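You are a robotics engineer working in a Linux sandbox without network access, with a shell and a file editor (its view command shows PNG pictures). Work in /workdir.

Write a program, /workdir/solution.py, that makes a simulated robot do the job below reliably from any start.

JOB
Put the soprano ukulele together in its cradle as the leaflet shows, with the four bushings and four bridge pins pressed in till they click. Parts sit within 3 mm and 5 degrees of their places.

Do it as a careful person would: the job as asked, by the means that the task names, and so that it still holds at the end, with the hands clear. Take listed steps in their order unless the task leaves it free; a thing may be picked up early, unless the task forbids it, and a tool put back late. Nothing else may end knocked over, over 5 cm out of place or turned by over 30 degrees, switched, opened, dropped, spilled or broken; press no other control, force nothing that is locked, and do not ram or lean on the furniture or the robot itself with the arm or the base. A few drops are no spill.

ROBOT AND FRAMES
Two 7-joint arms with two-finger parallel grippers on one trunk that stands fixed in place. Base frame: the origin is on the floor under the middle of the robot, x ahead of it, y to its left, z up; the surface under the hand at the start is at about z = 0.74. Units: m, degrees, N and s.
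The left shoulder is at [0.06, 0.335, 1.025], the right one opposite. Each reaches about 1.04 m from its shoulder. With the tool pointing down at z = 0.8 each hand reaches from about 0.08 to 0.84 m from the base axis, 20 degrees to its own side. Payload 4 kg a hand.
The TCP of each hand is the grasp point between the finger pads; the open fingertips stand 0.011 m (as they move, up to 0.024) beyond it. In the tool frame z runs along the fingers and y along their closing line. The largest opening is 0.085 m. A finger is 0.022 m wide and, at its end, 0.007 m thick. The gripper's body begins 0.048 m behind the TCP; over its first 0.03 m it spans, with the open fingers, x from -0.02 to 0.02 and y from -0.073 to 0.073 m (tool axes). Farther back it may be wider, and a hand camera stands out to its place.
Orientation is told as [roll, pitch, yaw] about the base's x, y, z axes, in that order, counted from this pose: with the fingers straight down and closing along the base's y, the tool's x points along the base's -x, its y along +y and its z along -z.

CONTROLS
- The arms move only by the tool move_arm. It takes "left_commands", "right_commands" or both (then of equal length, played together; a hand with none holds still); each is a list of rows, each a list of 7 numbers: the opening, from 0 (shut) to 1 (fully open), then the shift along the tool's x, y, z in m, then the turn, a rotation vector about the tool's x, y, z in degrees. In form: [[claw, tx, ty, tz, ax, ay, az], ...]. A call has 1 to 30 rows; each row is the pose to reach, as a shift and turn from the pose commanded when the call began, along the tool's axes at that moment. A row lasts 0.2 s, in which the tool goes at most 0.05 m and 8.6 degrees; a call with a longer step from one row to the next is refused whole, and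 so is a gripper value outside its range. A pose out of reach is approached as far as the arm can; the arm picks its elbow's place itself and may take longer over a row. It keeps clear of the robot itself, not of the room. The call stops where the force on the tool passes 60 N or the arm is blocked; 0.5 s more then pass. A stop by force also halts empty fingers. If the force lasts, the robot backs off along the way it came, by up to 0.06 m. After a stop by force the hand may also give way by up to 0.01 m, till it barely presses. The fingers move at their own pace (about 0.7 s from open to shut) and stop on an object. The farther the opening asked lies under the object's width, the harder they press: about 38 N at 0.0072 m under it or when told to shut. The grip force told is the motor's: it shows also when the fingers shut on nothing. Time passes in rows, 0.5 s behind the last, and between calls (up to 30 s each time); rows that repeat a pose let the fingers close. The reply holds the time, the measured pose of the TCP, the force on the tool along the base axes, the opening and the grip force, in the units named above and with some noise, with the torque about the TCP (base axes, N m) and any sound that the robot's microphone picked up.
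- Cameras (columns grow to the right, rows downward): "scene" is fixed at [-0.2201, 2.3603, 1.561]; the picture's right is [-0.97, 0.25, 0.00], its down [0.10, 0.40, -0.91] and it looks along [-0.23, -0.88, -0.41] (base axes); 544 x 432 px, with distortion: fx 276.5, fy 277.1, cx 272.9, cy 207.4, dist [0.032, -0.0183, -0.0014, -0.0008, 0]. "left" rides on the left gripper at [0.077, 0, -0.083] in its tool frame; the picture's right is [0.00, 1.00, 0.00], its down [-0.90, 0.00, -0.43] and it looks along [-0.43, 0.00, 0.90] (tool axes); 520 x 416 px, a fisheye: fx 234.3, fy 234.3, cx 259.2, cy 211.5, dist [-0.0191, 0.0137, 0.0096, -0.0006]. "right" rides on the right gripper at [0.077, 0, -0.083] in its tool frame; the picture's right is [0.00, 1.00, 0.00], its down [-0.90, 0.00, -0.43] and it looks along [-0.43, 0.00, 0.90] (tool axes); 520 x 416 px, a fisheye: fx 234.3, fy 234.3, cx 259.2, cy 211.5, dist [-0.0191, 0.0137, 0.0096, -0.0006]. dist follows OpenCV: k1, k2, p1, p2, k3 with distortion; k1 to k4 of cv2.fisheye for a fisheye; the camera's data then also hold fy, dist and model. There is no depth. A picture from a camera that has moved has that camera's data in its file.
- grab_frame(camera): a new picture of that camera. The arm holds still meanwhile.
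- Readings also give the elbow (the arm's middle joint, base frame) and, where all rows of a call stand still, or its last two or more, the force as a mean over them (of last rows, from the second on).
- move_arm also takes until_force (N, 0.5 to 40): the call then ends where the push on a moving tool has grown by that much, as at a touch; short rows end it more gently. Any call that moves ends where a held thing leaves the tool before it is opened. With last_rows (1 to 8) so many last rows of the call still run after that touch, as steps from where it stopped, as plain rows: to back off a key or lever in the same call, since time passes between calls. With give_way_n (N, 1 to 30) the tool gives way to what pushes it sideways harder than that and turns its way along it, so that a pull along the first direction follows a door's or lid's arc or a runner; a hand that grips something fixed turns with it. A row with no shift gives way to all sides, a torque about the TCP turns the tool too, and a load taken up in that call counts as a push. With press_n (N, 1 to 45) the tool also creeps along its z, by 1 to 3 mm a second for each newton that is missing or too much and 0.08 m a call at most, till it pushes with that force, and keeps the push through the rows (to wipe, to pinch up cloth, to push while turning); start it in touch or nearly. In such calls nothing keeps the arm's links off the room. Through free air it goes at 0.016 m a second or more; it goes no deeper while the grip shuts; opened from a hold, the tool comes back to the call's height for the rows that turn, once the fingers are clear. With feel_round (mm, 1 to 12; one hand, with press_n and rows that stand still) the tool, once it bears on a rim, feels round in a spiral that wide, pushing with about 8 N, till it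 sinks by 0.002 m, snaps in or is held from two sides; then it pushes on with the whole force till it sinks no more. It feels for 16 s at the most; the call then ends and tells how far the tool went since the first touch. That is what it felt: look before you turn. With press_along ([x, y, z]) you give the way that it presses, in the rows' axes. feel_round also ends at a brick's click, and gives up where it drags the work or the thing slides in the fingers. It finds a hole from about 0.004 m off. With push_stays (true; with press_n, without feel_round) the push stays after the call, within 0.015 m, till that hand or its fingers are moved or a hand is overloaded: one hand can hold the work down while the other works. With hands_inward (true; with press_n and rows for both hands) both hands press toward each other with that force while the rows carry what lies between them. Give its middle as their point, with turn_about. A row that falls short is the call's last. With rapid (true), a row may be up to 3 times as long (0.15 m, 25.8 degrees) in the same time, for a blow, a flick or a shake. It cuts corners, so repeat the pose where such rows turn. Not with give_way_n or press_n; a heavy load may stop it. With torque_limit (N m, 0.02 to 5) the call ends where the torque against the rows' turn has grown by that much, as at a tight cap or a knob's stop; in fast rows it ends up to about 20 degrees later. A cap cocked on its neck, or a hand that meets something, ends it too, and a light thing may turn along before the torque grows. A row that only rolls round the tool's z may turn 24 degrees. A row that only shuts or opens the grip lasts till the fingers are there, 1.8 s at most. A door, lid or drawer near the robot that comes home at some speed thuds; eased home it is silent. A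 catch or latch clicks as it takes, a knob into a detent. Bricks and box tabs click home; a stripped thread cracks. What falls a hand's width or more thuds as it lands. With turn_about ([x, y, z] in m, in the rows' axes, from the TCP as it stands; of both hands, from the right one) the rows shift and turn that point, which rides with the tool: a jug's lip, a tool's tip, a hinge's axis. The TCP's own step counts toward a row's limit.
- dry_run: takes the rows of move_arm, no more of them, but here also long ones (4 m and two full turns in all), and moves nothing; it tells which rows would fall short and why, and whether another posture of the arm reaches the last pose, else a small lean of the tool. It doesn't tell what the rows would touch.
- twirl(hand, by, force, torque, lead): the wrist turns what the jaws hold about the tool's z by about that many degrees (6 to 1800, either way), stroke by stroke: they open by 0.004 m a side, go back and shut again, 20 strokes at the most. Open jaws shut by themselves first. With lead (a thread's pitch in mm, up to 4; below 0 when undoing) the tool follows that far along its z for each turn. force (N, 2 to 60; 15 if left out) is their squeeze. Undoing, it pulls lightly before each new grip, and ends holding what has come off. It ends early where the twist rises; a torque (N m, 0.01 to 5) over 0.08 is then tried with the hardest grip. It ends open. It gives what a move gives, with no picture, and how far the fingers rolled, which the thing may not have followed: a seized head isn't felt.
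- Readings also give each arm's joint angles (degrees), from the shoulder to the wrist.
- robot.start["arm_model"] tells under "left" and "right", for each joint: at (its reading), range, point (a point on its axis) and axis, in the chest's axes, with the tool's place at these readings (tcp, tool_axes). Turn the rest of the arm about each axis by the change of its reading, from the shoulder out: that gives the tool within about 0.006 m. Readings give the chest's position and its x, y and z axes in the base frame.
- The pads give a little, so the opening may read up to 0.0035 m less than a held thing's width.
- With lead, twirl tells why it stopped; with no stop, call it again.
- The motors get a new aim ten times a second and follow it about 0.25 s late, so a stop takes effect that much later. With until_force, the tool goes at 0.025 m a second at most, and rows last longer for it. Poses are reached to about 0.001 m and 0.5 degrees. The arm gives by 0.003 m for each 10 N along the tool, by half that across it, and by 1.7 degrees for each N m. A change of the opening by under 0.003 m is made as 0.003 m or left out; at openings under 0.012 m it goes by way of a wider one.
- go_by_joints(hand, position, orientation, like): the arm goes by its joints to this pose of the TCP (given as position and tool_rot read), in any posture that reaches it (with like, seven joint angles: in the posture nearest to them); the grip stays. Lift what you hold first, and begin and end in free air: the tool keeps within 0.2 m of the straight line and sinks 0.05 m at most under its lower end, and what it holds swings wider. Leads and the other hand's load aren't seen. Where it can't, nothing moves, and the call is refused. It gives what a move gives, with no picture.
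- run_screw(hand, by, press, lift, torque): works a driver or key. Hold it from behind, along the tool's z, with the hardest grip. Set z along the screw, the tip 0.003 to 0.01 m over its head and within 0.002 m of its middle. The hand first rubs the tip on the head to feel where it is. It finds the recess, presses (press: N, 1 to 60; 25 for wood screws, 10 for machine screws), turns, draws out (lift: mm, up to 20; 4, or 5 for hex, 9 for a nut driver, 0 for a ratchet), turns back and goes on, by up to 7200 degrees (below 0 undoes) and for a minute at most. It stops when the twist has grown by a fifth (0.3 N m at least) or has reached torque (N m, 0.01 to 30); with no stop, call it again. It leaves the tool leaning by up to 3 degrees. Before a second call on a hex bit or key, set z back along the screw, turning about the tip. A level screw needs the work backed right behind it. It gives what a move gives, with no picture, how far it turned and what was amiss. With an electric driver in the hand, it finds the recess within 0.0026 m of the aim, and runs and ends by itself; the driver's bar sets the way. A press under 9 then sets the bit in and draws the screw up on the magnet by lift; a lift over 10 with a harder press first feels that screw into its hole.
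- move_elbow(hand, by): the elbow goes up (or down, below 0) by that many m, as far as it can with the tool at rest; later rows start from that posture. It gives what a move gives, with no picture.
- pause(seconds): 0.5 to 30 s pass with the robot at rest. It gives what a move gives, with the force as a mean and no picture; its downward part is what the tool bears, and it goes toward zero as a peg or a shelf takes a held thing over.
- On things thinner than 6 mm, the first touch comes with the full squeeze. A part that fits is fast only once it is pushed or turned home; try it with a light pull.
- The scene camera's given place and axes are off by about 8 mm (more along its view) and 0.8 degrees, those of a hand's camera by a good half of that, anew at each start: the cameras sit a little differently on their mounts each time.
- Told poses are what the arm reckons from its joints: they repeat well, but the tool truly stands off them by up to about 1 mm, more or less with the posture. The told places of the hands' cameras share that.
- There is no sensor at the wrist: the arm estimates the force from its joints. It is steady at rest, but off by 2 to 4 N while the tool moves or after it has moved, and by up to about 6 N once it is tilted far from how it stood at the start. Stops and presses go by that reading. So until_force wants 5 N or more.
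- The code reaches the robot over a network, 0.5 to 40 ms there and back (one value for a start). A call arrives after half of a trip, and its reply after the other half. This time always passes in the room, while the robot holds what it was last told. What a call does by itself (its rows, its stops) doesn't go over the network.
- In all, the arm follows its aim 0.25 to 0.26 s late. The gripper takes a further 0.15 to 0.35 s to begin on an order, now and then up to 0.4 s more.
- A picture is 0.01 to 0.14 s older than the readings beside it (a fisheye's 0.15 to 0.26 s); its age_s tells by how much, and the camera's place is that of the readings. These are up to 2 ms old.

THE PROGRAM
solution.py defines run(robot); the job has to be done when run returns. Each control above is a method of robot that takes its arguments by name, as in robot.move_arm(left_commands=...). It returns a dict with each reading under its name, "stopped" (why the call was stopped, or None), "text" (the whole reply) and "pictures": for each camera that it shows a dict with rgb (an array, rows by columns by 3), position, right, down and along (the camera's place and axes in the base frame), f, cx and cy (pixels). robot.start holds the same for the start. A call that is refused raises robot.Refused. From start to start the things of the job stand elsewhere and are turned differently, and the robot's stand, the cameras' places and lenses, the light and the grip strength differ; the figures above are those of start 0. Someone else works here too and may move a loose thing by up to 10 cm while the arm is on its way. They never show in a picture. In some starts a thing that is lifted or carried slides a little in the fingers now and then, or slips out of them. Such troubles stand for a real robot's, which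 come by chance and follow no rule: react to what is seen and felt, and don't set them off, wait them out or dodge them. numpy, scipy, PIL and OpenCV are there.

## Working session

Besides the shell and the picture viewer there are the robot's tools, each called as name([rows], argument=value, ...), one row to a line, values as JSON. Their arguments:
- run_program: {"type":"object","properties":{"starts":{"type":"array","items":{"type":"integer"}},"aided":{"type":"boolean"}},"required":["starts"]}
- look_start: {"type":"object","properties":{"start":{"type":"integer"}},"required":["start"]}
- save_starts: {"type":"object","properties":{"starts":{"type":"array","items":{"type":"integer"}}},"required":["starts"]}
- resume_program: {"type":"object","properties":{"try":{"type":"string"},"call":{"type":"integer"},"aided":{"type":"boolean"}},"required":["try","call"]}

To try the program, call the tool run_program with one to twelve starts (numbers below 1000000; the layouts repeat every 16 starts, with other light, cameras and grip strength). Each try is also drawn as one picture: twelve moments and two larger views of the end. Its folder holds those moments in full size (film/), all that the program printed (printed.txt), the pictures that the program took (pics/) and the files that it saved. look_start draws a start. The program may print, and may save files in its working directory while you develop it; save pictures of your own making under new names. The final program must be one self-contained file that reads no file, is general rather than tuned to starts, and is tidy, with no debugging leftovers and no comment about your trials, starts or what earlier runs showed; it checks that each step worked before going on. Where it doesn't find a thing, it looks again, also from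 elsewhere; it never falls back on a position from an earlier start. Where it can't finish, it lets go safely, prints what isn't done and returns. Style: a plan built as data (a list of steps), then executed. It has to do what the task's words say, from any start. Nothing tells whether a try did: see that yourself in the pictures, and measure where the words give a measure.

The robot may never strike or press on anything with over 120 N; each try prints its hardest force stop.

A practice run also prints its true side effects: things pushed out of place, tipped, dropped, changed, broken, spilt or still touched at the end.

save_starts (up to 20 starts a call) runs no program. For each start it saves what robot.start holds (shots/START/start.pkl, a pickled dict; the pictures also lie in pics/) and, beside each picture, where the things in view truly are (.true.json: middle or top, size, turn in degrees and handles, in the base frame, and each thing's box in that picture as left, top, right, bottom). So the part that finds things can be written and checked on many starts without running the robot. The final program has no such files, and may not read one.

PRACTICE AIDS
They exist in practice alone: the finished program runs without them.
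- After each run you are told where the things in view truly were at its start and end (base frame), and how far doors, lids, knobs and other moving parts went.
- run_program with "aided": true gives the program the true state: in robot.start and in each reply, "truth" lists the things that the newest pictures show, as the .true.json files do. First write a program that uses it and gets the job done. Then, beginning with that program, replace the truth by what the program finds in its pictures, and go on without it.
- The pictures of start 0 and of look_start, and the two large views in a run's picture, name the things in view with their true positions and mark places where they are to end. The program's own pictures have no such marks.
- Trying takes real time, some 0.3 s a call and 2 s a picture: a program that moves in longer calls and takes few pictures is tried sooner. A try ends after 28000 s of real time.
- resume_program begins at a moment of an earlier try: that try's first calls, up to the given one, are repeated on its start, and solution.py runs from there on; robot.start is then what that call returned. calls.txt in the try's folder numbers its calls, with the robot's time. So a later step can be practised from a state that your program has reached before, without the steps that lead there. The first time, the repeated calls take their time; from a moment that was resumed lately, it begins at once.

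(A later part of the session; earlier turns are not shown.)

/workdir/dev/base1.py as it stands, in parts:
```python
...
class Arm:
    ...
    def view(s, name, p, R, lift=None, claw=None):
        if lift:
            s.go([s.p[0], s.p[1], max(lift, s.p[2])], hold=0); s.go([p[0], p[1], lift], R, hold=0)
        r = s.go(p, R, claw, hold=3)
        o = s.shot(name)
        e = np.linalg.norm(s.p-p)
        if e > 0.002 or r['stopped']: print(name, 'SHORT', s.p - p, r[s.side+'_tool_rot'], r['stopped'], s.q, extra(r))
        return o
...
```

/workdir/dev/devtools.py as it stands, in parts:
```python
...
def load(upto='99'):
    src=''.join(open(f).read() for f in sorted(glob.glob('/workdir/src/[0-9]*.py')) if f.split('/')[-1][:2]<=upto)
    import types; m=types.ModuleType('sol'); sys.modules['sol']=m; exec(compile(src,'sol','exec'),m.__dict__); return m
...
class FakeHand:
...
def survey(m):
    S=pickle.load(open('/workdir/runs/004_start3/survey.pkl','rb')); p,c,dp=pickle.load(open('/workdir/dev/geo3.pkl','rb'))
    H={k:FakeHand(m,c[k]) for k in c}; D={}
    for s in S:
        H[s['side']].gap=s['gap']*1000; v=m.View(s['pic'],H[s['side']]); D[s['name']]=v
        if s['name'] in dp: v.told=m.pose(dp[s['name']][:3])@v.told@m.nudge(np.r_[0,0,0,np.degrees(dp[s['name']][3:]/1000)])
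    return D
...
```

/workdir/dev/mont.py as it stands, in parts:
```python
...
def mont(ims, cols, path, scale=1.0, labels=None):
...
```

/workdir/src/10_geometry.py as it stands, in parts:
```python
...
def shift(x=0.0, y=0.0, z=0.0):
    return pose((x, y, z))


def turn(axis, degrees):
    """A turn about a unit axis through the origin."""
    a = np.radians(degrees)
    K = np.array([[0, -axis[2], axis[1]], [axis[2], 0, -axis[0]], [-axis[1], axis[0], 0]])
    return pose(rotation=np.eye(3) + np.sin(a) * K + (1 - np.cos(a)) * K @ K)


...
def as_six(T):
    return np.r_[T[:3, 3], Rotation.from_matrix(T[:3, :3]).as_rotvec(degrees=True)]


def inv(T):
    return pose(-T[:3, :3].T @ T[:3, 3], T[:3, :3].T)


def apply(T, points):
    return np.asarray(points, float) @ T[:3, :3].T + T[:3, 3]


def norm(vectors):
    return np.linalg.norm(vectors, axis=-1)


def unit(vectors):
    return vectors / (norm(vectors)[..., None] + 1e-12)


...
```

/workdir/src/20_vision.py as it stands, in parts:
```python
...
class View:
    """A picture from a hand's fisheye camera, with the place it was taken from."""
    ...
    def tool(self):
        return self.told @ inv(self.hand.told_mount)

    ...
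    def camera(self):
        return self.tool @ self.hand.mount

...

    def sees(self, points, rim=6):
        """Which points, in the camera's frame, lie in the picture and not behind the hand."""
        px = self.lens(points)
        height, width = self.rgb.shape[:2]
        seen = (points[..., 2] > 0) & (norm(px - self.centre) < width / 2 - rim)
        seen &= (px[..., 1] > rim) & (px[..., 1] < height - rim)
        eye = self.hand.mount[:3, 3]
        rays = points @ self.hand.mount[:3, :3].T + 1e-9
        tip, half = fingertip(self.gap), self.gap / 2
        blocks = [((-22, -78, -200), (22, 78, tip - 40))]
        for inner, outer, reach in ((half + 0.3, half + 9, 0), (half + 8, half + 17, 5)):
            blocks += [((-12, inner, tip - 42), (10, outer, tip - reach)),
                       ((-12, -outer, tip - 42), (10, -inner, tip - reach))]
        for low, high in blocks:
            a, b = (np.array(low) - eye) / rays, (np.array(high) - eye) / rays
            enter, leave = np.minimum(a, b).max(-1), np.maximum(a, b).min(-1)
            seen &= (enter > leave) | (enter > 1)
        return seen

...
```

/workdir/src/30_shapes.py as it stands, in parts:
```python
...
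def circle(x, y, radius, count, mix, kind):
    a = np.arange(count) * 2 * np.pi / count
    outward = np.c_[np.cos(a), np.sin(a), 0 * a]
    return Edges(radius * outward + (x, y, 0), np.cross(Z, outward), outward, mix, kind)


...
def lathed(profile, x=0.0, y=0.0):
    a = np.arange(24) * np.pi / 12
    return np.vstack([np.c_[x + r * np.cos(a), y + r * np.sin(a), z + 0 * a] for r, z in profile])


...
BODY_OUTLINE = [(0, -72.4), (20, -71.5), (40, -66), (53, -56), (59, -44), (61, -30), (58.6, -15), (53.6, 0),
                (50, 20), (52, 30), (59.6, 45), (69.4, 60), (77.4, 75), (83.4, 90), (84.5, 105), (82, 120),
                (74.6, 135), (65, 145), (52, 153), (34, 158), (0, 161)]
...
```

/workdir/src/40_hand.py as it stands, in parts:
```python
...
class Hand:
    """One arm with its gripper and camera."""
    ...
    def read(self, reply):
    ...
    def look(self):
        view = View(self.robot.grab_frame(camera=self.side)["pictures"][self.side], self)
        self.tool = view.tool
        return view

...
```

```bash
cd /workdir && cat src/30_shapes.py src/40_hand.py dev/harness.py dev/e4.py dev/build.sh dev/devtools.py dev/mont.py
```

```text
# ---------------------------------------------------------------- the kit's shapes
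# Every part has its own frame: x across the strings, y toward the tail, z up, origin on its top.

def line(a, b, count, mix, kind, trim=1.5):
    """Edge points from a to b in a level plane; outward is to the right of the way."""
    a, b = np.array(a, float), np.array(b, float)
    along = unit(b - a)
    points = np.linspace(a + trim * along, b - trim * along, count)
    return Edges(points, np.tile(along, (count, 1)), np.tile(np.cross(along, Z), (count, 1)), mix, kind)


def circle(x, y, radius, count, mix, kind):
    a = np.arange(count) * 2 * np.pi / count
    outward = np.c_[np.cos(a), np.sin(a), 0 * a]
    return Edges(radius * outward + (x, y, 0), np.cross(Z, outward), outward, mix, kind)


def rectangle(x, y0, y1, mix, kind, count):
    return [line((-x, y0, 0), (x, y0, 0), count, mix, kind), line((x, y1, 0), (-x, y1, 0), count, mix, kind),
            line((x, y0, 0), (x, y1, 0), 3, mix, kind, 0.9), line((-x, y1, 0), (-x, y0, 0), 3, mix, kind, 0.9)]


def mirrored(points):
    points = np.array(points, float)
    return np.vstack([points, points * (-1, 1, 1)])


def prism(half_outline, top, bottom):
    return mirrored([(x, y, z) for x, y in half_outline for z in (top, bottom)])


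def lathed(profile, x=0.0, y=0.0):
    a = np.arange(24) * np.pi / 12
    return np.vstack([np.c_[x + r * np.cos(a), y + r * np.sin(a), z + 0 * a] for r, z in profile])


def merged(marks):
    """The same marks, those of one mix and kind joined."""
    kinds = dict.fromkeys((m.mix, m.kind) for m in marks)
    return [Edges(*(np.vstack([m[k] for m in marks if (m.mix, m.kind) == key]) for k in range(3)), *key)
            for key in kinds]


def finger_shape(gap):
    """The outline of the open fingertips, in the tool's frame turned over."""
    marks, tip = [], fingertip(gap)
    for side in (-1, 1):
        inner, outer = side * gap / 2, side * (gap / 2 + 8.3)
        for a, b, outward, count in (((-8, inner, tip), (5, inner, tip), Z, 8),
                                     ((-11, inner, tip - 3), (-11, inner, tip - 19), -side * Y, 8),
                                     ((8.3, inner + 2 * side, tip), (8.3, outer - 2 * side, tip), Z, 3)):
            points = np.linspace(a, b, count)
            marks.append(Edges(apply(DOWN, points), apply(DOWN, np.tile(unit(points[1] - points[0]), (count, 1))),
                               apply(DOWN, np.tile(outward, (count, 1))), RED, RISE))
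    return Shape(marks=merged(marks))


STRINGS = (-19.5, -6.5, 6.5, 19.5)
POSTS = [(x, y) for y in (-207.7, -243.0) for x in (16.3, -16.3)]

BODY_OUTLINE = [(0, -72.4), (20, -71.5), (40, -66), (53, -56), (59, -44), (61, -30), (58.6, -15), (53.6, 0),
                (50, 20), (52, 30), (59.6, 45), (69.4, 60), (77.4, 75), (83.4, 90), (84.5, 105), (82, 120),
                (74.6, 135), (65, 145), (52, 153), (34, 158), (0, 161)]
ROSETTE = [circle(0, 0, 21.75, 40, GREY, RISE), circle(0, 0, 24.9, 50, GREY, DARK_LINE),
           circle(0, 0, 32.5, 60, GREY, DARK_LINE)]
MORTISE = [line((10.85, -58.85, 0), (-10.85, -58.85, 0), 10, GREY, RISE, 2),
           line((7.2, -72, 0), (10.85, -58.85, 0), 6, GREY, RISE, 2),
           line((-10.85, -58.85, 0), (-7.2, -72, 0), 6, GREY, RISE, 2)]
BODY_HOLES = [circle(x, 112, 2.03, 12, GREY, RISE) for x in STRINGS]
BODY = Shape(marks=merged(ROSETTE + MORTISE + BODY_HOLES))

NECK_SOLIDS = [
    Solid(mirrored([(21.2, 0, 0), (17.25, -172.2, 0), (21.2, 0, -7), (17.25, -172.2, -6),
                    (14, 0, -17), (11, -172.2, -14)]), WOOD),
    Solid(prism([(6.9, 0), (10.7, 14.05)], 0, -40), WOOD),
    Solid(mirrored([(21.2, 0, -7), (20, -36, -7), (21, 0, -40), (21, -10, -40)])),
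    Solid(prism([(17.3, -172.2), (17.3, -182)], 0, -14)),
    Solid(prism([(17.3, -183), (26.1, -198), (28.8, -262.6), (13, -268.5), (0, -270.8)], -3.9, -14), WOOD),
]
NECK_KEYS = [Solid(prism([(47.5, y - 8), (47.5, y + 8)], -16, -24)) for y in (-207.7, -243.0)]
NECK_DOWELS = [Solid(lathed([(1.8, 0), (1.8, 4.6), (1.1, 5.6)], 0, y), WOOD, RISE) for y in (-26.4, -93.2)]
NECK = Shape(NECK_SOLIDS + NECK_KEYS, spacing=3.0)
DOWELS = Shape(NECK_DOWELS, spacing=0.8)

FRETS = [345 * (1 - 2 ** (-k / 12)) for k in range(1, 16)]
FRETBOARD = Shape([Solid(prism([(17.25, 0), (21.9, 211)], 0, -5), GREY, RISE)],
                  merged([line((-14, y, 0.5), (14, y, 0.5), 6, GREY, BRIGHT_LINE) for y in FRETS]
                         + [circle(0, y, 2.1, 12, GREY, RISE) for y in (78.85, 145.6)]), 4.0)

BRIDGE = Shape([Solid(prism([(35.9, -12.85), (35.9, 12.85)], 0, -8), WOOD)],
               merged([circle(x, 5, 2.2, 10, RED, RISE) for x in STRINGS]
                      + [circle(x, 0, 2.0, 10, RED, RISE) for x in (-31, 31)]
                      + rectangle(27.5, -8.8, -5.1, RED, RISE, 14)))

NUT = Shape(marks=merged(rectangle(17, -2.45, 2.45, BONE, FALL, 16)))
SADDLE = Shape(marks=merged(rectangle(26.8, -1.45, 1.45, BONE, FALL, 24)))

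BUSHING = Shape([Solid(lathed([(5.75, 0), (5.75, -6)]), BRASS), Solid(lathed([(6.65, -5.3), (6.65, -6.9)]), BRASS)],
                [circle(0, 0, 3.05, 14, BRASS, RISE)], 1.0)

# A pin's origin is the middle of its ball; it points down.
PIN_LENGTH = 21.2
PIN = Shape([Solid(lathed([(3.45 * np.cos(a), 3.7 * np.sin(a)) for a in np.radians(range(-75, 91, 15))]), BONE),
             Solid(lathed([(2.9, -3.9), (2.9, -4.9)]), BONE),
             Solid(lathed([(1.85, -3), (1.55, -18.2), (0.9, -PIN_LENGTH)]), BONE)], spacing=0.8)


# ---------------------------------------------------------------- arms and hands

class Trouble(Exception):
    """A step did not work out."""


class Arm:
    """The joints of one arm, for choosing postures that are far from their limits."""

    EASY = np.array([-10, 55, -35, 70, 30, 65, 0])
    SCALE = np.array([120, 120, 50, 200, 80, 200, 500])
    LOW = np.array([-110, 0, -110, 24, -120, 22, -155])
    HIGH = np.array([90, 95, 60, 130, 120, 102, 155])

    def __init__(self, model, chest):
        self.at, self.range = np.array(model["at"]), np.array(model["range"])
        self.points = np.array(model["point"]) * 1000 + chest
        self.axes = unit(np.array(model["axis"]))
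        self.tool = pose(np.array(model["tcp"]) * 1000 + chest,
                         Rotation.from_matrix(np.array(model["tool_axes"]).T).as_matrix())
        self.shoulder = self.points[1]
        self.wrist = apply(inv(self.tool), self.points[5])

    def forward(self, joints):
        T = np.eye(4)
        for point, axis, angle in zip(self.points, self.axes, joints - self.at):
            step = turn(axis, angle)
            step[:3, 3] = point - step[:3, :3] @ point
            T = T @ step
        return T @ self.tool

    def stretch(self, tool):
        """How far the wrist is from the shoulder."""
        return norm(apply(tool, self.wrist) - self.shoulder)

    def posture(self, tool, seeds=None):
        """The easiest joint angles for a pose of the tool, and how awkward they are."""
        def strain(joints):
            miss = as_six(inv(tool) @ self.forward(joints))
            beyond = np.maximum(self.LOW - joints, 0) + np.maximum(joints - self.HIGH, 0)
            return np.r_[miss[:3], 3 * miss[3:], (joints - self.EASY) / self.SCALE, beyond / 8]

        if seeds is None:
            seeds = [np.r_[self.EASY[:6], roll] for roll in (-120, 0, 120)]
        low, high = self.range[:, 0] + 3, self.range[:, 1] - 3
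        best = min((optimize.least_squares(strain, np.clip(seed, low + 1, high - 1), bounds=(low, high),
                                           ftol=1e-3, max_nfev=40) for seed in seeds), key=lambda r: r.cost)
        return best.x, 2 * best.cost


class Hand:
    """One arm with its gripper and camera."""

    def __init__(self, robot, side):
        self.robot, self.side = robot, side
        start = robot.start
        self.arm = Arm(start["arm_model"][side], np.array(start["chest position"]) * 1000)
        self.offset = np.zeros(3)       # from the arm's readings to the places told for its camera
        self.balance = np.ones(3)
        self.read(start)
        self.opening = min(self.gap, 85)
        self.first_view = View(start["pictures"][side], self)
        self.told_mount = inv(self.tool) @ self.first_view.told
        self.mount = self.told_mount

    def read(self, reply):
        rotation = Rotation.from_euler("xyz", reply[f"{self.side}_tool_rot"], degrees=True).as_matrix()
        self.tool = pose(np.array(reply[f"{self.side}_position"]) * 1000 + self.offset, rotation) @ DOWN
        self.gap = reply[f"{self.side}_finger_gap"] * 1000
        self.force = np.array(reply[f"{self.side}_ft_force"])
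        self.joints = np.array(reply[f"{self.side}_joint angles"])
        self.reply = reply
        return reply

    def look(self):
        view = View(self.robot.grab_frame(camera=self.side)["pictures"][self.side], self)
        self.tool = view.tool
        return view

    def play(self, steps, **options):
        """Runs rows given as poses relative to the tool."""
        rows = [[self.opening / 85, *(as_six(step) * [0.001, 0.001, 0.001, 1, 1, 1]).tolist()] for step in steps]
        return self.read(self.robot.move_arm(**{f"{self.side}_commands": rows}, **options))

    def move(self, target, opening=None, pace=35.0, swing=7.0, settle=1, **options):
        """Goes straight to a pose, at so many millimetres and degrees a row."""
        if opening is not None:
            self.opening = opening
        while True:
            way = as_six(inv(self.tool) @ target)
            count = int(np.ceil(max(norm(way[:3]) / pace, norm(way[3:]) / swing, 1e-3)))
            steps = [nudge(way * k / count) for k in range(1, count + 1)]
            if count + settle <= 30:
                return self.play(steps + steps[-1:] * settle, **options)
            steps = steps[:min(30, count - 1)]
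            goal = self.tool @ steps[-1]
            reply = self.play(steps, **options)
            if reply["stopped"] or gap_between(self.tool, goal)[0] > 15:
                return reply

    def jump(self, target, joints=None):
        """Goes by its joints to a pose, in an easy posture."""
        if joints is None:
            joints = self.arm.posture(target)[0]
        angles = Rotation.from_matrix((target @ DOWN)[:3, :3]).as_euler("xyz", degrees=True)
        return self.read(self.robot.go_by_joints(hand=self.side, orientation=angles.tolist(), like=joints.tolist(),
                                                 position=((target[:3, 3] - self.offset) / 1000).tolist()))

    def fingers(self, opening):
        self.opening = opening
        return self.play([np.eye(4)] * 2)

    def rest(self, seconds=0.5):
        return self.read(self.robot.pause(seconds=seconds))

    def in_reach(self, tool, stretch=700):
        """The pose, drawn level toward the shoulder as far as needed."""
        while self.arm.stretch(tool) > stretch:
            tool = pose(5 * unit((self.arm.shoulder - apply(tool, self.arm.wrist)) * (1, 1, 0))) @ tool
        return tool


# ---- dev harness
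import pickle as _pk, time as _tm
np.set_printoptions(precision=2, suppress=True, linewidth=170)
LOG = []
def extra(r):
    return [l for l in r['text'].split('\n') if not l.startswith(('left_', 'right_', 'chest', 't:')) and 'joints allow' not in l]
_look = Hand.look
def _logged_look(self, *a, **k):
    g = self.robot.grab_frame(camera=self.side)
    view = View(g['pictures'][self.side], self)
    self.tool = view.tool
    view.entry = dict(side=self.side, pic=g['pictures'][self.side], gap=self.gap, truth=g.get('truth'), mount=self.mount, told_mount=self.told_mount, balance=self.balance, t=self.reply.get('t'), n=len(LOG))
    LOG.append(view.entry)
    return view
Hand.look = _logged_look
def dump(**more):
    _pk.dump((LOG, more), open('log.pkl', 'wb'))
def truth(reply, name):
    return [(t['centre'], t['yaw'], t['tilt']) for t in reply.get('truth') or [] if name in t['name']]
def say(h, tag):
    r = h.reply
    print('%-10s t%.1f' % (tag, r['t']), h.tool[:3, 3], 'F', h.force, 'gap %.1f' % h.gap, 'grip', r[h.side + '_grip_force'], r['stopped'] or '', extra(r) or '')
def calibrate(hand, body, spots):
    views, pairs = [], []
    for x, y, z, yaw, lean in spots:
        T = hand.in_reach(body @ shift(x, y, z) @ turn(Z, yaw) @ turn(Y, lean) @ DOWN)
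        t0=_tm.process_time(); q, c = hand.arm.posture(T); t1=_tm.process_time()
        r = hand.jump(T, q); print('jump', q, round(c,1), hand.joints, 'cpu %.2f'%(t1-t0)); say(hand, 'j')
        hand.rest(); reading = hand.tool
        views.append(hand.look()); pairs.append((reading, views[-1].told))
    A = np.vstack([np.c_[T[:3, :3], np.eye(3)] for T, _ in pairs] + [np.c_[np.zeros((3, 3)), 0.05 * np.eye(3)]])
    b = np.concatenate([C[:3, 3] - T[:3, 3] for T, C in pairs] + [np.zeros(3)])
    s = np.linalg.lstsq(A, b, rcond=None)[0]; print('c,w', s, (A@s-b).std())
    hand.told_mount = hand.mount = pose(s[:3], Rotation.from_matrix([(inv(T) @ C)[:3, :3] for T, C in pairs]).mean().as_matrix())
    hand.offset = s[3:]; hand.tool = views[-1].tool
    print(as_six(hand.told_mount))
    sights = []
    for v in views:
        sights.append((v, BODY, lambda x, v=v: inv(v.tool @ hand.mount @ nudge(x)) @ body @ nudge(x[6:])))
        sights.append((v, finger_shape(v.gap), lambda x: inv(hand.mount @ nudge(x)) @ DOWN))
    x, counts = refine(sights, [5, 5, 5, .6, .6, .6, 5, 5, 3, 0, 0, 3], (20, 14, 10, 6, 4, 3, 2, 2))
    print('cal', x, np.array(counts).round().tolist())
    hand.mount = hand.mount @ nudge(x)
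    return body @ nudge(x[6:])

def run(robot):
    R = Hand(robot, 'right'); L = Hand(robot, 'left')
    body = shift(583, 60.6, 808.3)
    L.move(shift(400, 450, 1000) @ DOWN)
    print(robot.dry_run(right_commands=[[1, -0.4, 0, 0.2, 0, 0, 0]]))
    R.move(shift(600, -60, 950) @ DOWN)
    body = calibrate(R, body, [(50, -40, 90, 0, 0), (-40, -40, 70, 180, 0), (0, -110, 70, -90, 0), (0, -60, 110, -90, 20)])
    print('body', as_six(body))
    for k in range(4):
        R.rest(); a = R.tool; R.look(); print(as_six(inv(body @ DOWN) @ a), as_six(inv(body @ DOWN) @ R.tool))
    for o in (60, 42.5, 20, 10, 5, 0, 85):
        R.fingers(o); say(R, 'open %s' % o)
    neck = body @ shift(145, -107.7, -15.4)
    views = []
    for y in (-80, -200):
        T = R.in_reach(neck @ shift(0, y, 70) @ turn(Z, -90) @ DOWN)
        R.jump(T); R.rest(); views.append(R.look())
    f = fit(views, NECK, neck, [3, 3, 2, 1, 1, 2]); print('neck', as_six(f.pose), f.score)
    dump(body=body, neck=f.pose)
#!/bin/bash
# usage: build.sh upto extra...
cd /workdir; up=$1; shift
files=$(ls src/[0-9]*.py | awk -v u=$up '{n=substr($0,5,2); if (n<=u) print}')
cat $files "$@" > solution.py; python3 -m py_compile solution.py && wc -l solution.py
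import sys, glob, pickle, numpy as np, cv2
sys.path.insert(0,'/workdir/dev')
from mont import mont
np.set_printoptions(precision=2,suppress=True,linewidth=170)
def load(upto='99'):
    src=''.join(open(f).read() for f in sorted(glob.glob('/workdir/src/[0-9]*.py')) if f.split('/')[-1][:2]<=upto)
    import types; m=types.ModuleType('sol'); sys.modules['sol']=m; exec(compile(src,'sol','exec'),m.__dict__); return m
def overlay(m,view,items,sc=3,pad=12,box=None,gamma=0.7,size=None):
    pts=[]
    for shape,T in items:
        place=m.inv(view.camera)@T
        for e in shape.edges(m.inv(place)[:3,3]):
            if len(e.points)==0: continue
            L=m.apply(place,e.points); pts.append(view.lens(L)[view.sees(L)])
    px=np.vstack(pts) if pts else np.zeros((0,2))
    if box is None and len(px)==0: box=(0,0,519,415)
    if box is None: lo=np.maximum(px.min(0)-pad,0).astype(int); hi=np.minimum(px.max(0)+pad,[519,415]).astype(int)
    else: lo,hi=np.array(box[:2]),np.array(box[2:])
    if size: sc=size/max(hi-lo)
    im=cv2.resize((255*(view.rgb[lo[1]:hi[1],lo[0]:hi[0]]/255.)**gamma).astype(np.uint8),None,fx=sc,fy=sc,interpolation=cv2.INTER_CUBIC)
    for q in ((px-lo+0.5)*sc-0.5): cv2.circle(im,(int(round(q[0]*16)),int(round(q[1]*16))),9,(0,255,255),-1,cv2.LINE_AA,4)
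    return im
class FakeHand:
    def __init__(s,m,cal=None):
        s.told_mount=m.pose((76.8,0,-83),np.array([[0,1,0],[-0.90259,0,-0.43051],[-0.43051,0,0.90259]]).T)
        s.mount=s.told_mount@m.nudge(np.r_[cal[:3]*1000,np.degrees(cal[3:])]) if cal is not None else s.told_mount
        s.gap=85.; s.balance=np.ones(3)
def survey(m):
    S=pickle.load(open('/workdir/runs/004_start3/survey.pkl','rb')); p,c,dp=pickle.load(open('/workdir/dev/geo3.pkl','rb'))
    H={k:FakeHand(m,c[k]) for k in c}; D={}
    for s in S:
        H[s['side']].gap=s['gap']*1000; v=m.View(s['pic'],H[s['side']]); D[s['name']]=v
        if s['name'] in dp: v.told=m.pose(dp[s['name']][:3])@v.told@m.nudge(np.r_[0,0,0,np.degrees(dp[s['name']][3:]/1000)])
    return D
def shapefit(m,views,make,par,free,reaches=(4,3,2,2,2),verbose=True,sig=3):
    """make(par)->(shape,T); shape parameters by re-matching: point motion from solids' corners is approximated by nearest outline"""
    par=dict(par)
    for reach in reaches:
        shape,T=make(par); rows=[]; rs=[]; ws=[]
        alts=[make({**par,k:par[k]+0.05}) for k in free]
        for v in views:
            place=m.inv(v.camera)@T
            P,q,n,w=m.match_edges(v,shape,place,reach)
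            if len(P)==0: continue
            px=v.lens(m.apply(place,P)); r=((px-q)*n).sum(1); J=[]
            for sh,T2 in alts:
                pl=m.inv(v.camera)@T2; E=sh.edges(m.inv(pl)[:3,3])
                P2=v.lens(m.apply(pl,np.vstack([e.points for e in E])))
                k=np.linalg.norm(px[:,None]-P2[None],axis=2).argmin(1); d=((P2[k]-px)*n).sum(1)
                J.append(np.where(abs(d)<0.4,d,0)/0.05)
            rows.append(np.array(J).T); rs.append(r); ws.append(w)
        J=np.vstack(rows); r=np.concatenate(rs); w0=np.concatenate(ws); st=np.zeros(len(free))
        for wd in (0.8,0.5,0.3,0.25):
            w=3*w0/(1+((r+J@st)/(wd*reach))**2)**2; H=J.T@(w[:,None]*J)+np.eye(len(free))/sig**2
            st=-np.linalg.solve(H,J.T@(w*r))
        for k,s in zip(free,st): par[k]+=s
    sg=np.sqrt(np.diag(np.linalg.inv(H)))
    if verbose: print(' '.join('%s=%.2f(%.2f)'%(k,par[k],s) for k,s in zip(free,sg)),'n',len(r),'score %.2f'%((w0*(abs(r)<0.8)).sum()/len(r)))
    return par
import sys, pickle, numpy as np, cv2
def mont(ims, cols, path, scale=1.0, labels=None):
    ims=[cv2.resize(np.ascontiguousarray(i),None,fx=scale,fy=scale,interpolation=cv2.INTER_CUBIC) if scale!=1 else np.ascontiguousarray(i).copy() for i in ims]
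    h=max(i.shape[0] for i in ims); w=max(i.shape[1] for i in ims)
    rows=(len(ims)+cols-1)//cols
    W=np.zeros((rows*h,cols*w,3),np.uint8)
    for k,i in enumerate(ims):
        if i.ndim==2: i=np.dstack([i]*3)
        if labels: cv2.putText(i,str(labels[k]),(3,14),cv2.FONT_HERSHEY_SIMPLEX,0.5,(255,255,0),1)
        W[(k//cols)*h:(k//cols)*h+i.shape[0],(k%cols)*w:(k%cols)*w+i.shape[1]]=i
    cv2.imwrite(path,W[:,:,::-1])
```

```bash
cd /workdir && head -c 2500 runs/005_start3/printed.txt; echo; ls v | head -80; ls shots/0 shots/0/pics; cat shots/0/pics/*scene*.true.json | head -c 3000
```

```text
{'stopped': None, 'text': 'right hand would fall short: row 1 (row 1: joint 4 at its end (1 is at the shoulder); short by 0.094 m and 0.0 degrees; no clear posture reaches the last pose from here; it does with the tool turned by [21.0, -21.0, 0.0] degrees about the base axes)', 'right hand would fall short': 'row 1 (row 1: joint 4 at its end (1 is at the shoulder); short by 0.094 m and 0.0 degrees; no clear posture reaches the last pose from here; it does with the tool turned by [21.0, -21.0, 0.0] degrees about the base axes)', 'truth': [{'name': 'ukulele neck', 'centre': [0.728, -0.175, 0.779], 'size': [0.285, 0.095, 0.052], 'yaw': -90.0, 'tilt': 0, 'foot_top_z': [0.753, 0.805]}, {'name': 'fretboard', 'centre': [0.735, 0.121, 0.765], 'size': [0.211, 0.044, 0.005], 'yaw': -90.0, 'tilt': 0, 'foot_top_z': [0.763, 0.768]}, {'name': 'bone nut', 'centre': [0.725, -0.365, 0.766], 'size': [0.005, 0.034, 0.011], 'yaw': -90.0, 'tilt': 0, 'foot_top_z': [0.761, 0.772]}, {'name': 'bridge', 'centre': [0.72, 0.3, 0.765], 'size': [0.026, 0.072, 0.008], 'yaw': -90.0, 'tilt': 0, 'foot_top_z': [0.761, 0.769]}, {'name': 'bone saddle', 'centre': [0.56, 0.26, 0.766], 'size': [0.003, 0.054, 0.01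], 'yaw': -90.0, 'tilt': 0, 'foot_top_z': [0.761, 0.771]}, {'name': 'tuner bushing', 'centre': [0.53, -0.33, 0.764], 'size': [0.012, 0.012, 0.007], 'yaw': -90.0, 'tilt': 0, 'foot_top_z': [0.761, 0.768]}, {'name': 'tuner bushing', 'centre': [0.56, -0.375, 0.764], 'size': [0.012, 0.012, 0.007], 'yaw': -90.0, 'tilt': 0, 'foot_top_z': [0.761, 0.768]}, {'name': 'blue plug', 'centre': [0.415, 0.613, 0.747], 'size': [0.014, 0.014, 0.07], 'yaw': 31.0, 'tilt': 90, 'foot_top_z': [0.74, 0.754]}, {'name': 'yellow plug', 'centre': [0.385, 0.613, 0.747], 'size': [0.014, 0.014, 0.07], 'yaw': 168.0, 'tilt': 90, 'foot_top_z': [0.74, 0.754]}, {'name': 'blue plug', 'centre': [0.455, 0.613, 0.747], 'size': [0.014, 0.014, 0.07], 'yaw': 170.0, 'tilt': 90, 'foot_top_z': [0.74, 0.754]}, {'name': 'yellow plug', 'centre': [0.345, 0.613, 0.747], 'size': [0.014, 0.014, 0.07], 'yaw': 119.0, 'tilt': 90, 'foot_top_z': [0.74, 0.754]}, {'name': 'green plug', 'centre': [0.485, 0.613, 0.747], 'size': [0.014, 0.014, 0.07], 'yaw': 130.0, 'tilt': 90, 'foot_top_z': [0.74, 0.754]}, {'name': 'red plug', 'centre': [0.315, 0.613, 0.747], 'size': [0.014, 0.014, 0.07], 'yaw': 171.0, 'tilt': 90, 'foot_top_z': [0.74, 0.754]}, {'name': 'green plug', 'centre': [0.525, 0.613, 0.747], 'size': [0.014, 0.014, 0.07], 'yaw': 166.0, 'tilt': 9
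a.png
a1.png
a2.png
a3.png
b.png
shots/0:
pics
start.pkl

shots/0/pics:
000_left.json
000_left.png
000_left.true.json
000_right.json
000_right.png
000_right.true.json
000_scene.json
000_scene.png
000_scene.true.json
{"time_s": 0.0, "things": [{"name": "ukulele neck", "centre": [0.64, -0.124, 0.77], "size": [0.285, 0.095, 0.052], "yaw": -175.0, "tilt": 4, "foot_top_z": [0.733, 0.807], "box": [80, 180, 121, 189]}, {"name": "fretboard", "centre": [0.735, 0.12, 0.765], "size": [0.211, 0.044, 0.005], "yaw": -90.0, "tilt": 0, "foot_top_z": [0.763, 0.768], "box": [68, 192, 85, 203]}, {"name": "bone nut", "centre": [0.725, -0.365, 0.766], "size": [0.005, 0.034, 0.011], "yaw": -90.0, "tilt": 0, "foot_top_z": [0.761, 0.772]}, {"name": "bridge", "centre": [0.72, 0.3, 0.765], "size": [0.026, 0.072, 0.008], "yaw": -90.0, "tilt": 0, "foot_top_z": [0.761, 0.769], "box": [63, 205, 77, 209]}, {"name": "bone saddle", "centre": [0.56, 0.26, 0.766], "size": [0.003, 0.054, 0.01], "yaw": -90.0, "tilt": 0, "foot_top_z": [0.761, 0.771]}, {"name": "tuner bushing", "centre": [0.53, -0.33, 0.764], "size": [0.012, 0.012, 0.007], "yaw": -90.0, "tilt": 0, "foot_top_z": [0.761, 0.768]}, {"name": "tuner bushing", "centre": [0.56, -0.375, 0.764], "size": [0.012, 0.012, 0.007], "yaw": -90.0, "tilt": 0, "foot_top_z": [0.761, 0.768]}, {"name": "tuner bushing", "centre": [0.59, -0.33, 0.764], "size": [0.012, 0.012, 0.007], "yaw": -90.0, "tilt": 0, "foot_top_z": [0.761, 0.768]}, {"name": "tuner bushing", "centre": [0.62, -0.375, 0.764], "size": [0.012, 0.012, 0.007], "yaw": -90.0, "tilt": 0, "foot_top_z": [0.761, 0.768]}, {"name": "soprano ukulele body", "centre": [0.583, 0.105, 0.784], "size": [0.234, 0.169, 0.063], "yaw": -90.0, "tilt": 0, "foot_top_z": [0.753, 0.816], "box": [83, 184, 113, 202]}, {"name":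 "ukulele workboard", "centre": [0.635, -0.03, 0.767], "size": [0.76, 0.3, 0.054], "yaw": -90.0, "tilt": 0, "foot_top_z": [0.74, 0.794], "box": [56, 174, 129, 214]}]}
```

View /workdir/start0/pics/000_right.png

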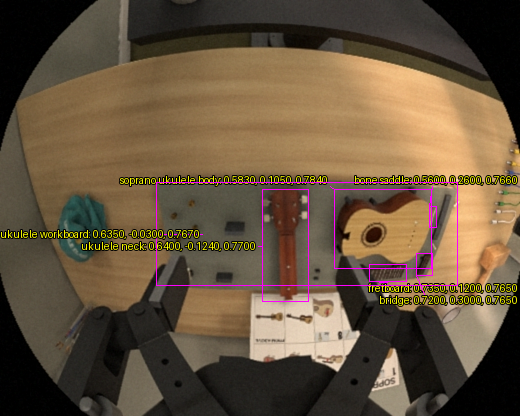

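View /workdir/start0/pics/000_left.png

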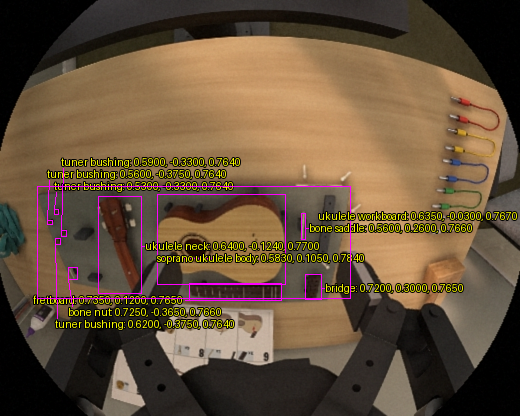

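```bash
cd /workdir && cat > dev/t.py <<'EOF'
import sys; sys.path.insert(0,'dev')
from devtools import *
m=load('40'); D=survey(m)
print([(k,round(v.gap)) for k,v in D.items()])
def rays(v):
    h,w=v.rgb.shape[:2]; u,vv=np.meshgrid(np.arange(w),np.arange(h)); q=(np.dstack([u,vv])-v.centre)/v.focal
    r=np.linalg.norm(q,axis=2)+1e-9; a=r.copy()
    for _ in range(8): a=r/np.polyval(v.bend,a**2)
    return np.dstack([q*(np.sin(a)/r)[...,None],np.cos(a)])
ims=[];gs=set()
for k,v in D.items():
    if round(v.gap) in gs: continue
    gs.add(round(v.gap))
    s=v.sees(rays(v)*300); im=(255*(v.rgb/255)**0.5).astype(np.uint8)
    e=cv2.morphologyEx(s.astype(np.uint8),cv2.MORPH_GRADIENT,np.ones((2,2)))>0; im[e]=(0,255,255); ims.append(im)
mont(ims,2,'v/a.png',1.4)
EOF
python3 dev/t.py
```

```text
[('settle', 85), ('R_over', 85), ('R_bush0', 85), ('R_bush1', 0), ('R_bushlow', 85), ('R_nutlow', 85), ('R_nut0', 85), ('R_head0', 85), ('R_head1', 85), ('R_neck1', 85), ('R_neck2', 85), ('R_neck3', 85), ('R_necklow3', 85), ('R_necklow2', 85), ('R_necklow1', 85), ('R_rest', 85), ('R_mort0', 85), ('R_mort1', 85), ('R_mort90', 85), ('R_mort90b', 85), ('R_heel90', 85), ('R_heel90low', 85), ('R_neck90', 85), ('R_head90', 85), ('R_nut90', 85), ('R_bush90', 85), ('R_bush180', 85), ('R_head180', 85), ('R_mort270', 85), ('R_mort270low', 85), ('L_over', 85), ('L_holes0', 85), ('L_holes1', 0), ('L_rose', 85), ('L_mort', 85), ('L_fret0', 85), ('L_fret1', 85), ('L_fret2', 85), ('L_bridge0', 85), ('L_bridgelow', 85), ('L_saddle0', 85), ('L_pins0', 85), ('L_pins1', 85), ('L_pins90', 85), ('L_saddle90', 85), ('L_bridge90', 85), ('L_fret90', 85), ('L_holes90', 85), ('L_holes90low', 85), ('L_mort90', 85), ('L_holes180', 85), ('L_holes270', 85), ('L_saddle270', 85), ('L_bridge270', 85), ('L_hand', 85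), ('R_hand', 17), ('L_hand90', 85)]
```

View /workdir/v/a.png

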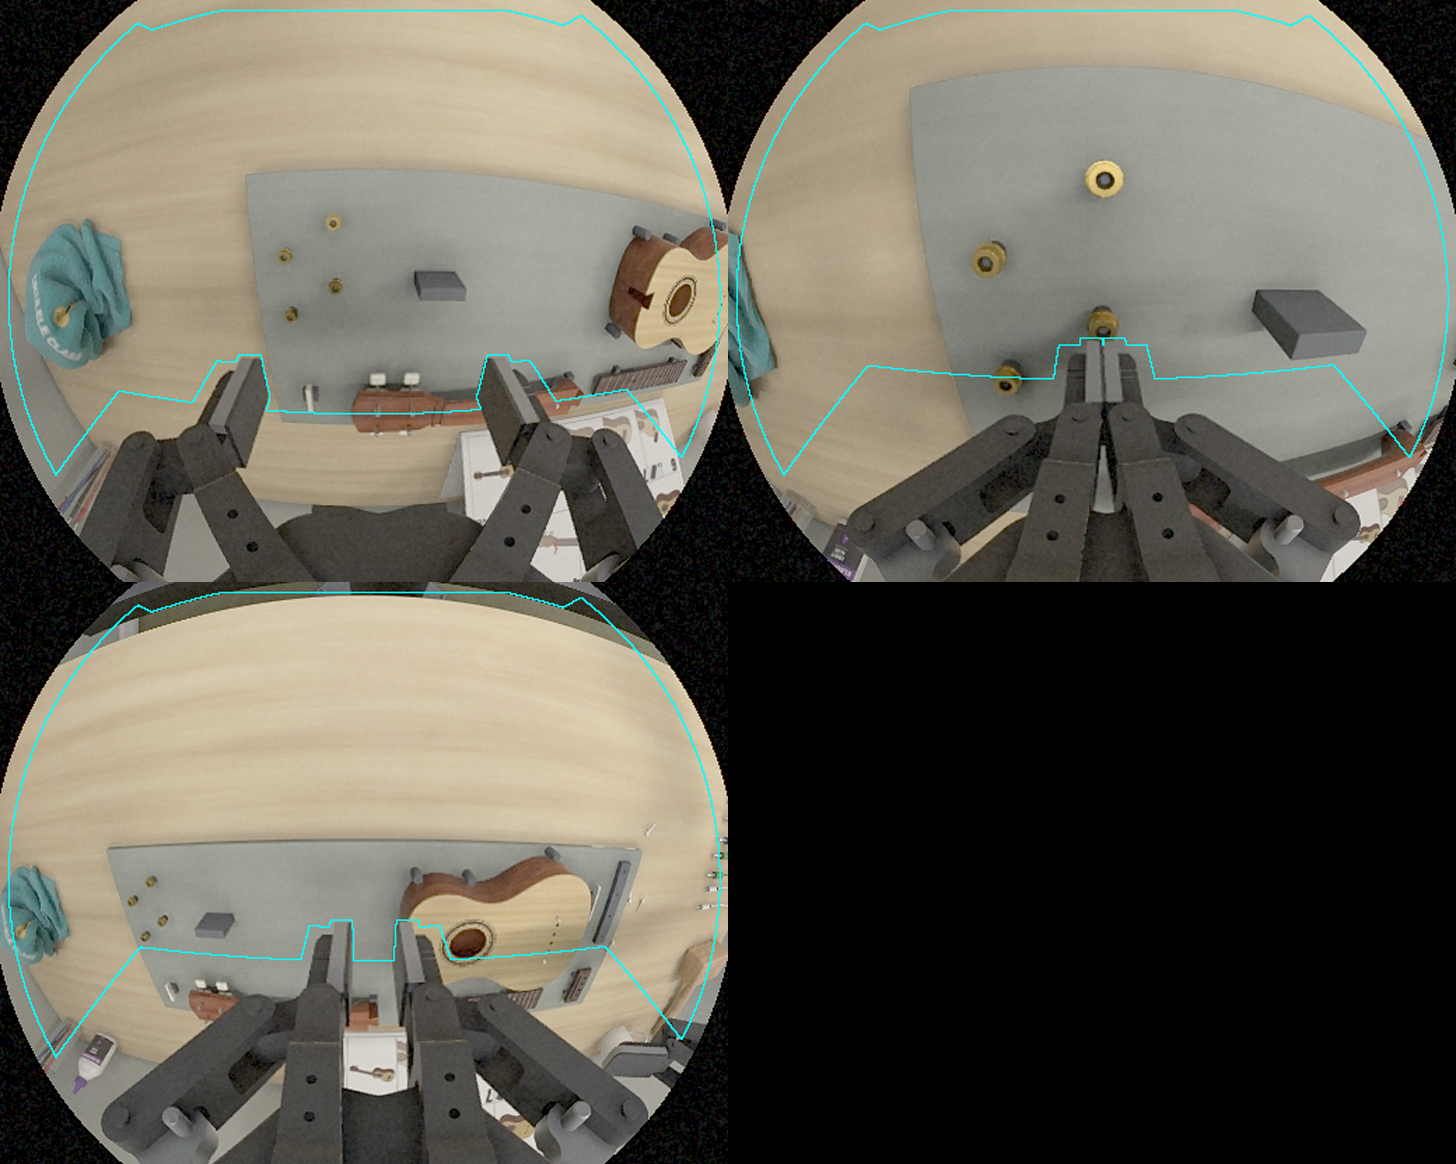

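```bash
cd /workdir && python3 - <<'EOF'
s=open('src/20_vision.py').read()
old=s[s.index("        blocks = [((-22, -78"):s.index("        for low, high in blocks:")]
new='''        blocks = [((-22, -78, -200), (22, 78, -54))]
        for near, inner, outer, back in ((10, half + 0.3, half + 9, 0), (9, half + 8, half + 15, 5),
                                         (14, half, 78, 44), (20, half * 0.65, 78, 56)):
            blocks += [((-12, inner, -200), (near, outer, tip - back)),
                       ((-12, -outer, -200), (near, -inner, tip - back))]
'''
s=s.replace(old,new)
s=s.replace('''    def sees(self, points, rim=6):''','''    def rays(self, px):
        """The directions, in the room, in which some pixels look."""
        flat = (np.asarray(px, float) - self.centre) / self.focal
        angle = bent = norm(flat)[..., None]
        for _ in range(6):
            angle = bent / np.polyval(self.bend, angle ** 2)
        return np.concatenate([unit(flat) * np.sin(angle), np.cos(angle)], -1) @ self.camera[:3, :3].T

    def sees(self, points, rim=6):''')
open('src/20_vision.py','w').write(s)
EOF
python3 dev/t.py >/dev/null
```

```text
(no output)
```

View /workdir/v/a.png

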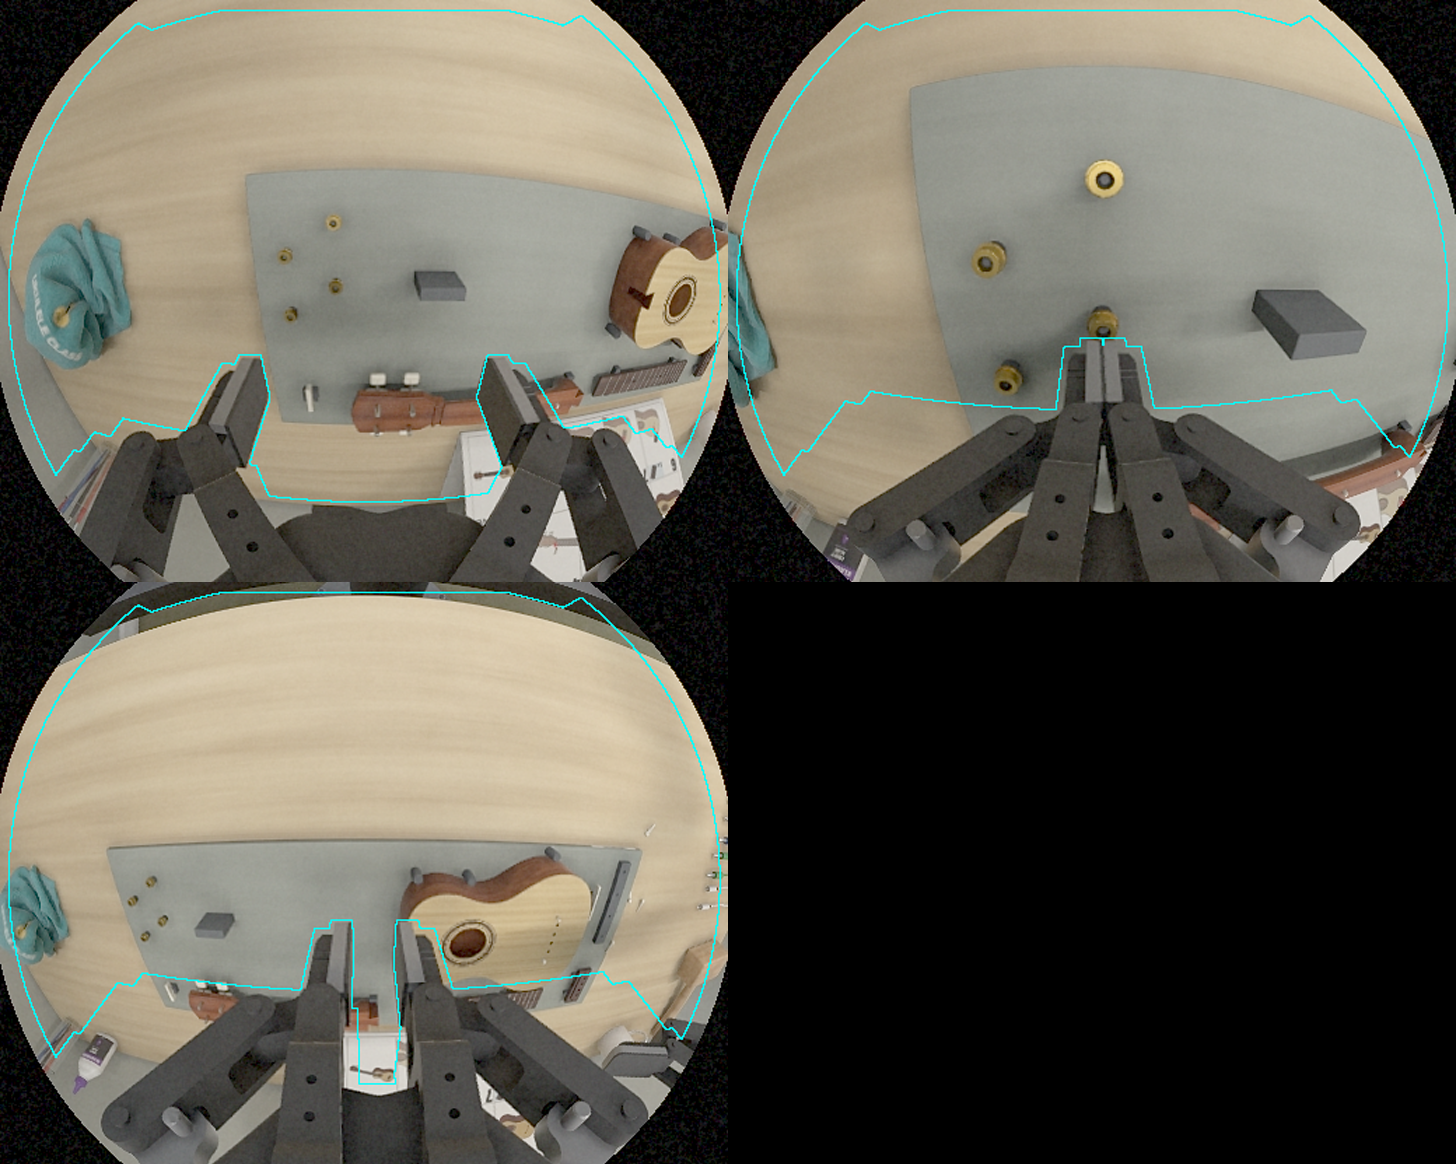

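```bash
cd /workdir && sed -i 's/(20, half \* 0.65, 78, 56)/(20, min(half, 28), 78, 56)/' src/20_vision.py && cat > src/35_search.py <<'EOF'


# ---------------------------------------------------------------- searching in pictures

class Plot:
    """A level rectangle of the room, divided into square cells, on which pictures are laid out."""

    def __init__(self, frame, x_range, y_range, cell):
        self.frame, self.cell, self.corner = frame, cell, np.array([x_range[0], y_range[0]], float)
        x, y = np.meshgrid(np.arange(*x_range, cell), np.arange(*y_range, cell))
        self.points = apply(frame, np.dstack([x, y, 0 * x]))

    def place(self, column, row, yaw=0.0):
        return self.frame @ shift(*(self.corner + np.array([column, row]) * self.cell)) @ turn(Z, yaw)

    def stencil(self, polygons, yaw, rim):
        """Some polygons turned about their origin, and a band of a width round them."""
        size = int((max(norm(np.array(p)).max() for p in polygons) + rim) / self.cell) + 2
        inner = np.zeros((2 * size + 1,) * 2, np.uint8)
        for polygon in polygons:
            corners = np.array(polygon) @ turn(Z, yaw)[:2, :2].T / self.cell + size
            cv2.fillPoly(inner, [np.int32(corners * 16)], 1, shift=4)
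        distance = cv2.distanceTransform(1 - inner, cv2.DIST_L2, 3) * self.cell
        return np.float32(inner), np.float32((distance > 0) & (distance <= rim))

    def best(self, scores, yaws, count, apart):
        """The best places in a stack of score maps, one map for each yaw: (score, pose)."""
        top, found = np.max(scores, 0), []
        for _ in range(count):
            row, column = np.unravel_index(top.argmax(), top.shape)
            yaw = yaws[np.argmax([s[row, column] for s in scores])]
            found.append((float(top[row, column]), self.place(column, row, yaw)))
            cv2.circle(top, (int(column), int(row)), int(apart / self.cell), -9, -1)
        return found


def mean_under(stencil, values, seen):
    """The mean of the seen values under a stencil, wherever it is put; unseen parts count for little."""
    total, area = (cv2.filter2D(np.float32(a), -1, stencil, borderType=cv2.BORDER_CONSTANT)
                   for a in (values * seen, seen))
    return total / np.maximum(area, 0.6 * stencil.sum())


def disc(radius, x=0.0, y=0.0):
    return lathed([(radius, 0)], x, y)[:, :2]


def both_sides(half_outline):
    return np.vstack([half_outline, np.array(half_outline)[::-1] * (-1, 1)])


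def spot_body(view, height):
    """The likeliest place of the pale top with its dark sound hole: (score, pose)."""
    plot = Plot(shift(z=height), (200, 1000), (-550, 550), 3.0)
    colours, seen = view.colours(plot.points)
    light = np.log(colours[..., 0] + colours[..., 1] + 8)
    light -= np.median(light[seen])
    hole, ring = plot.stencil([disc(19)], 0, 32)
    darkness = mean_under(ring, light, seen) - mean_under(hole, light, seen)
    yaws, scores = np.arange(-180, 180, 6), []
    for yaw in yaws:
        top, round_it = plot.stencil([both_sides(BODY_OUTLINE)], yaw, 15)
        paleness = mean_under(top, light, seen) - mean_under(round_it, light, seen)
        scores.append(np.minimum(paleness + 0.3 * darkness, 2 * darkness))
    return plot.best(scores, yaws, 1, 50)[0]
EOF
cat >> dev/devtools.py <<'EOF'
class FakeRobot:
    def __init__(s,k): s.start=pickle.load(open('/workdir/shots/%d/start.pkl'%k,'rb'))
def start_truth(k):
    import json; out={}
    for c in ('scene','left','right'):
        for t in json.load(open('/workdir/shots/%d/pics/000_%s.true.json'%(k,c)))['things']:
            if t['centre'] not in [u['centre'] for u in out.get(t['name'],[])]: out.setdefault(t['name'],[]).append(t)
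    return out
def true_body(m,k):
    b=np.array(start_truth(k)['ukulele workboard'][0]['centre'])*1000
    return m.shift(b[0]-52,b[1]+90.6,b[2]+41.2)
def replay(m,run):
    LOG,more=pickle.load(open(glob.glob('/workdir/runs/%s*/log.pkl'%run)[0] if isinstance(run,str) and '/' not in run else run,'rb')); V=[]
    for e in LOG:
        h=FakeHand(m); h.gap=e['gap']; h.mount=e['mount']; h.told_mount=e['told_mount']; h.balance=e['balance']; h.side=e['side']
        v=m.View(e['pic'],h); v.entry=e; V.append(v)
    return V,more
EOF
cat > dev/t.py <<'EOF'
import sys,time; sys.path.insert(0,'dev')
from devtools import *
m=load('40'); ims=[]
for k in range(16):
    r=FakeRobot(k); B=true_body(m,k); row=[]
    for side in ('left','right'):
        h=m.Hand(r,side); t=time.time(); s,T=m.spot_body(h.first_view,808); t=time.time()-t
        row.append('%s s%.2f %s'%(h.tool[:3,3].round(),s,m.as_six(m.inv(B)@T)[[0,1,5]]))
        if side=='left':
            p=m.Plot(B,(-220,280),(-520,460),3); c,seen=h.first_view.colours(p.points); ims.append((c*seen[...,None]).astype(np.uint8))
    print(k,B[:3,3],row,'%.2f'%t, r.start['chest position'])
mont(ims,8,'v/a.png',1.0)
EOF
python3 dev/t.py
```

```text
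0 [583.   60.6 808.2] ['[ 424.  178. 1066.] s1.09 [1.  1.4 0. ]', '[ 421. -185. 1114.] s1.11 [ 1.  -1.6  0. ]'] 1.41 [0.0, 0.0001, 1.0246]
1 [633.   10.6 808.2] ['[ 428.  166. 1077.] s1.17 [-1.  -2.6  0. ]', '[ 495. -224. 1037.] s1.18 [-4.  -2.6  0. ]'] 1.40 [0.0001, 0.0001, 1.0248]Traceback (most recent call last):
  File "/workdir/dev/t.py", line 5, in <module>
    r=FakeRobot(k); B=true_body(m,k); row=[]
                      ~~~~~~~~~^^^^^
  File "/workdir/dev/devtools.py", line 69, in true_body
    b=np.array(start_truth(k)['ukulele workboard'][0]['centre'])*1000
               ~~~~~~~~~~~~~~^^^^^^^^^^^^^^^^^^^^^
KeyError: 'ukulele workboard'
```

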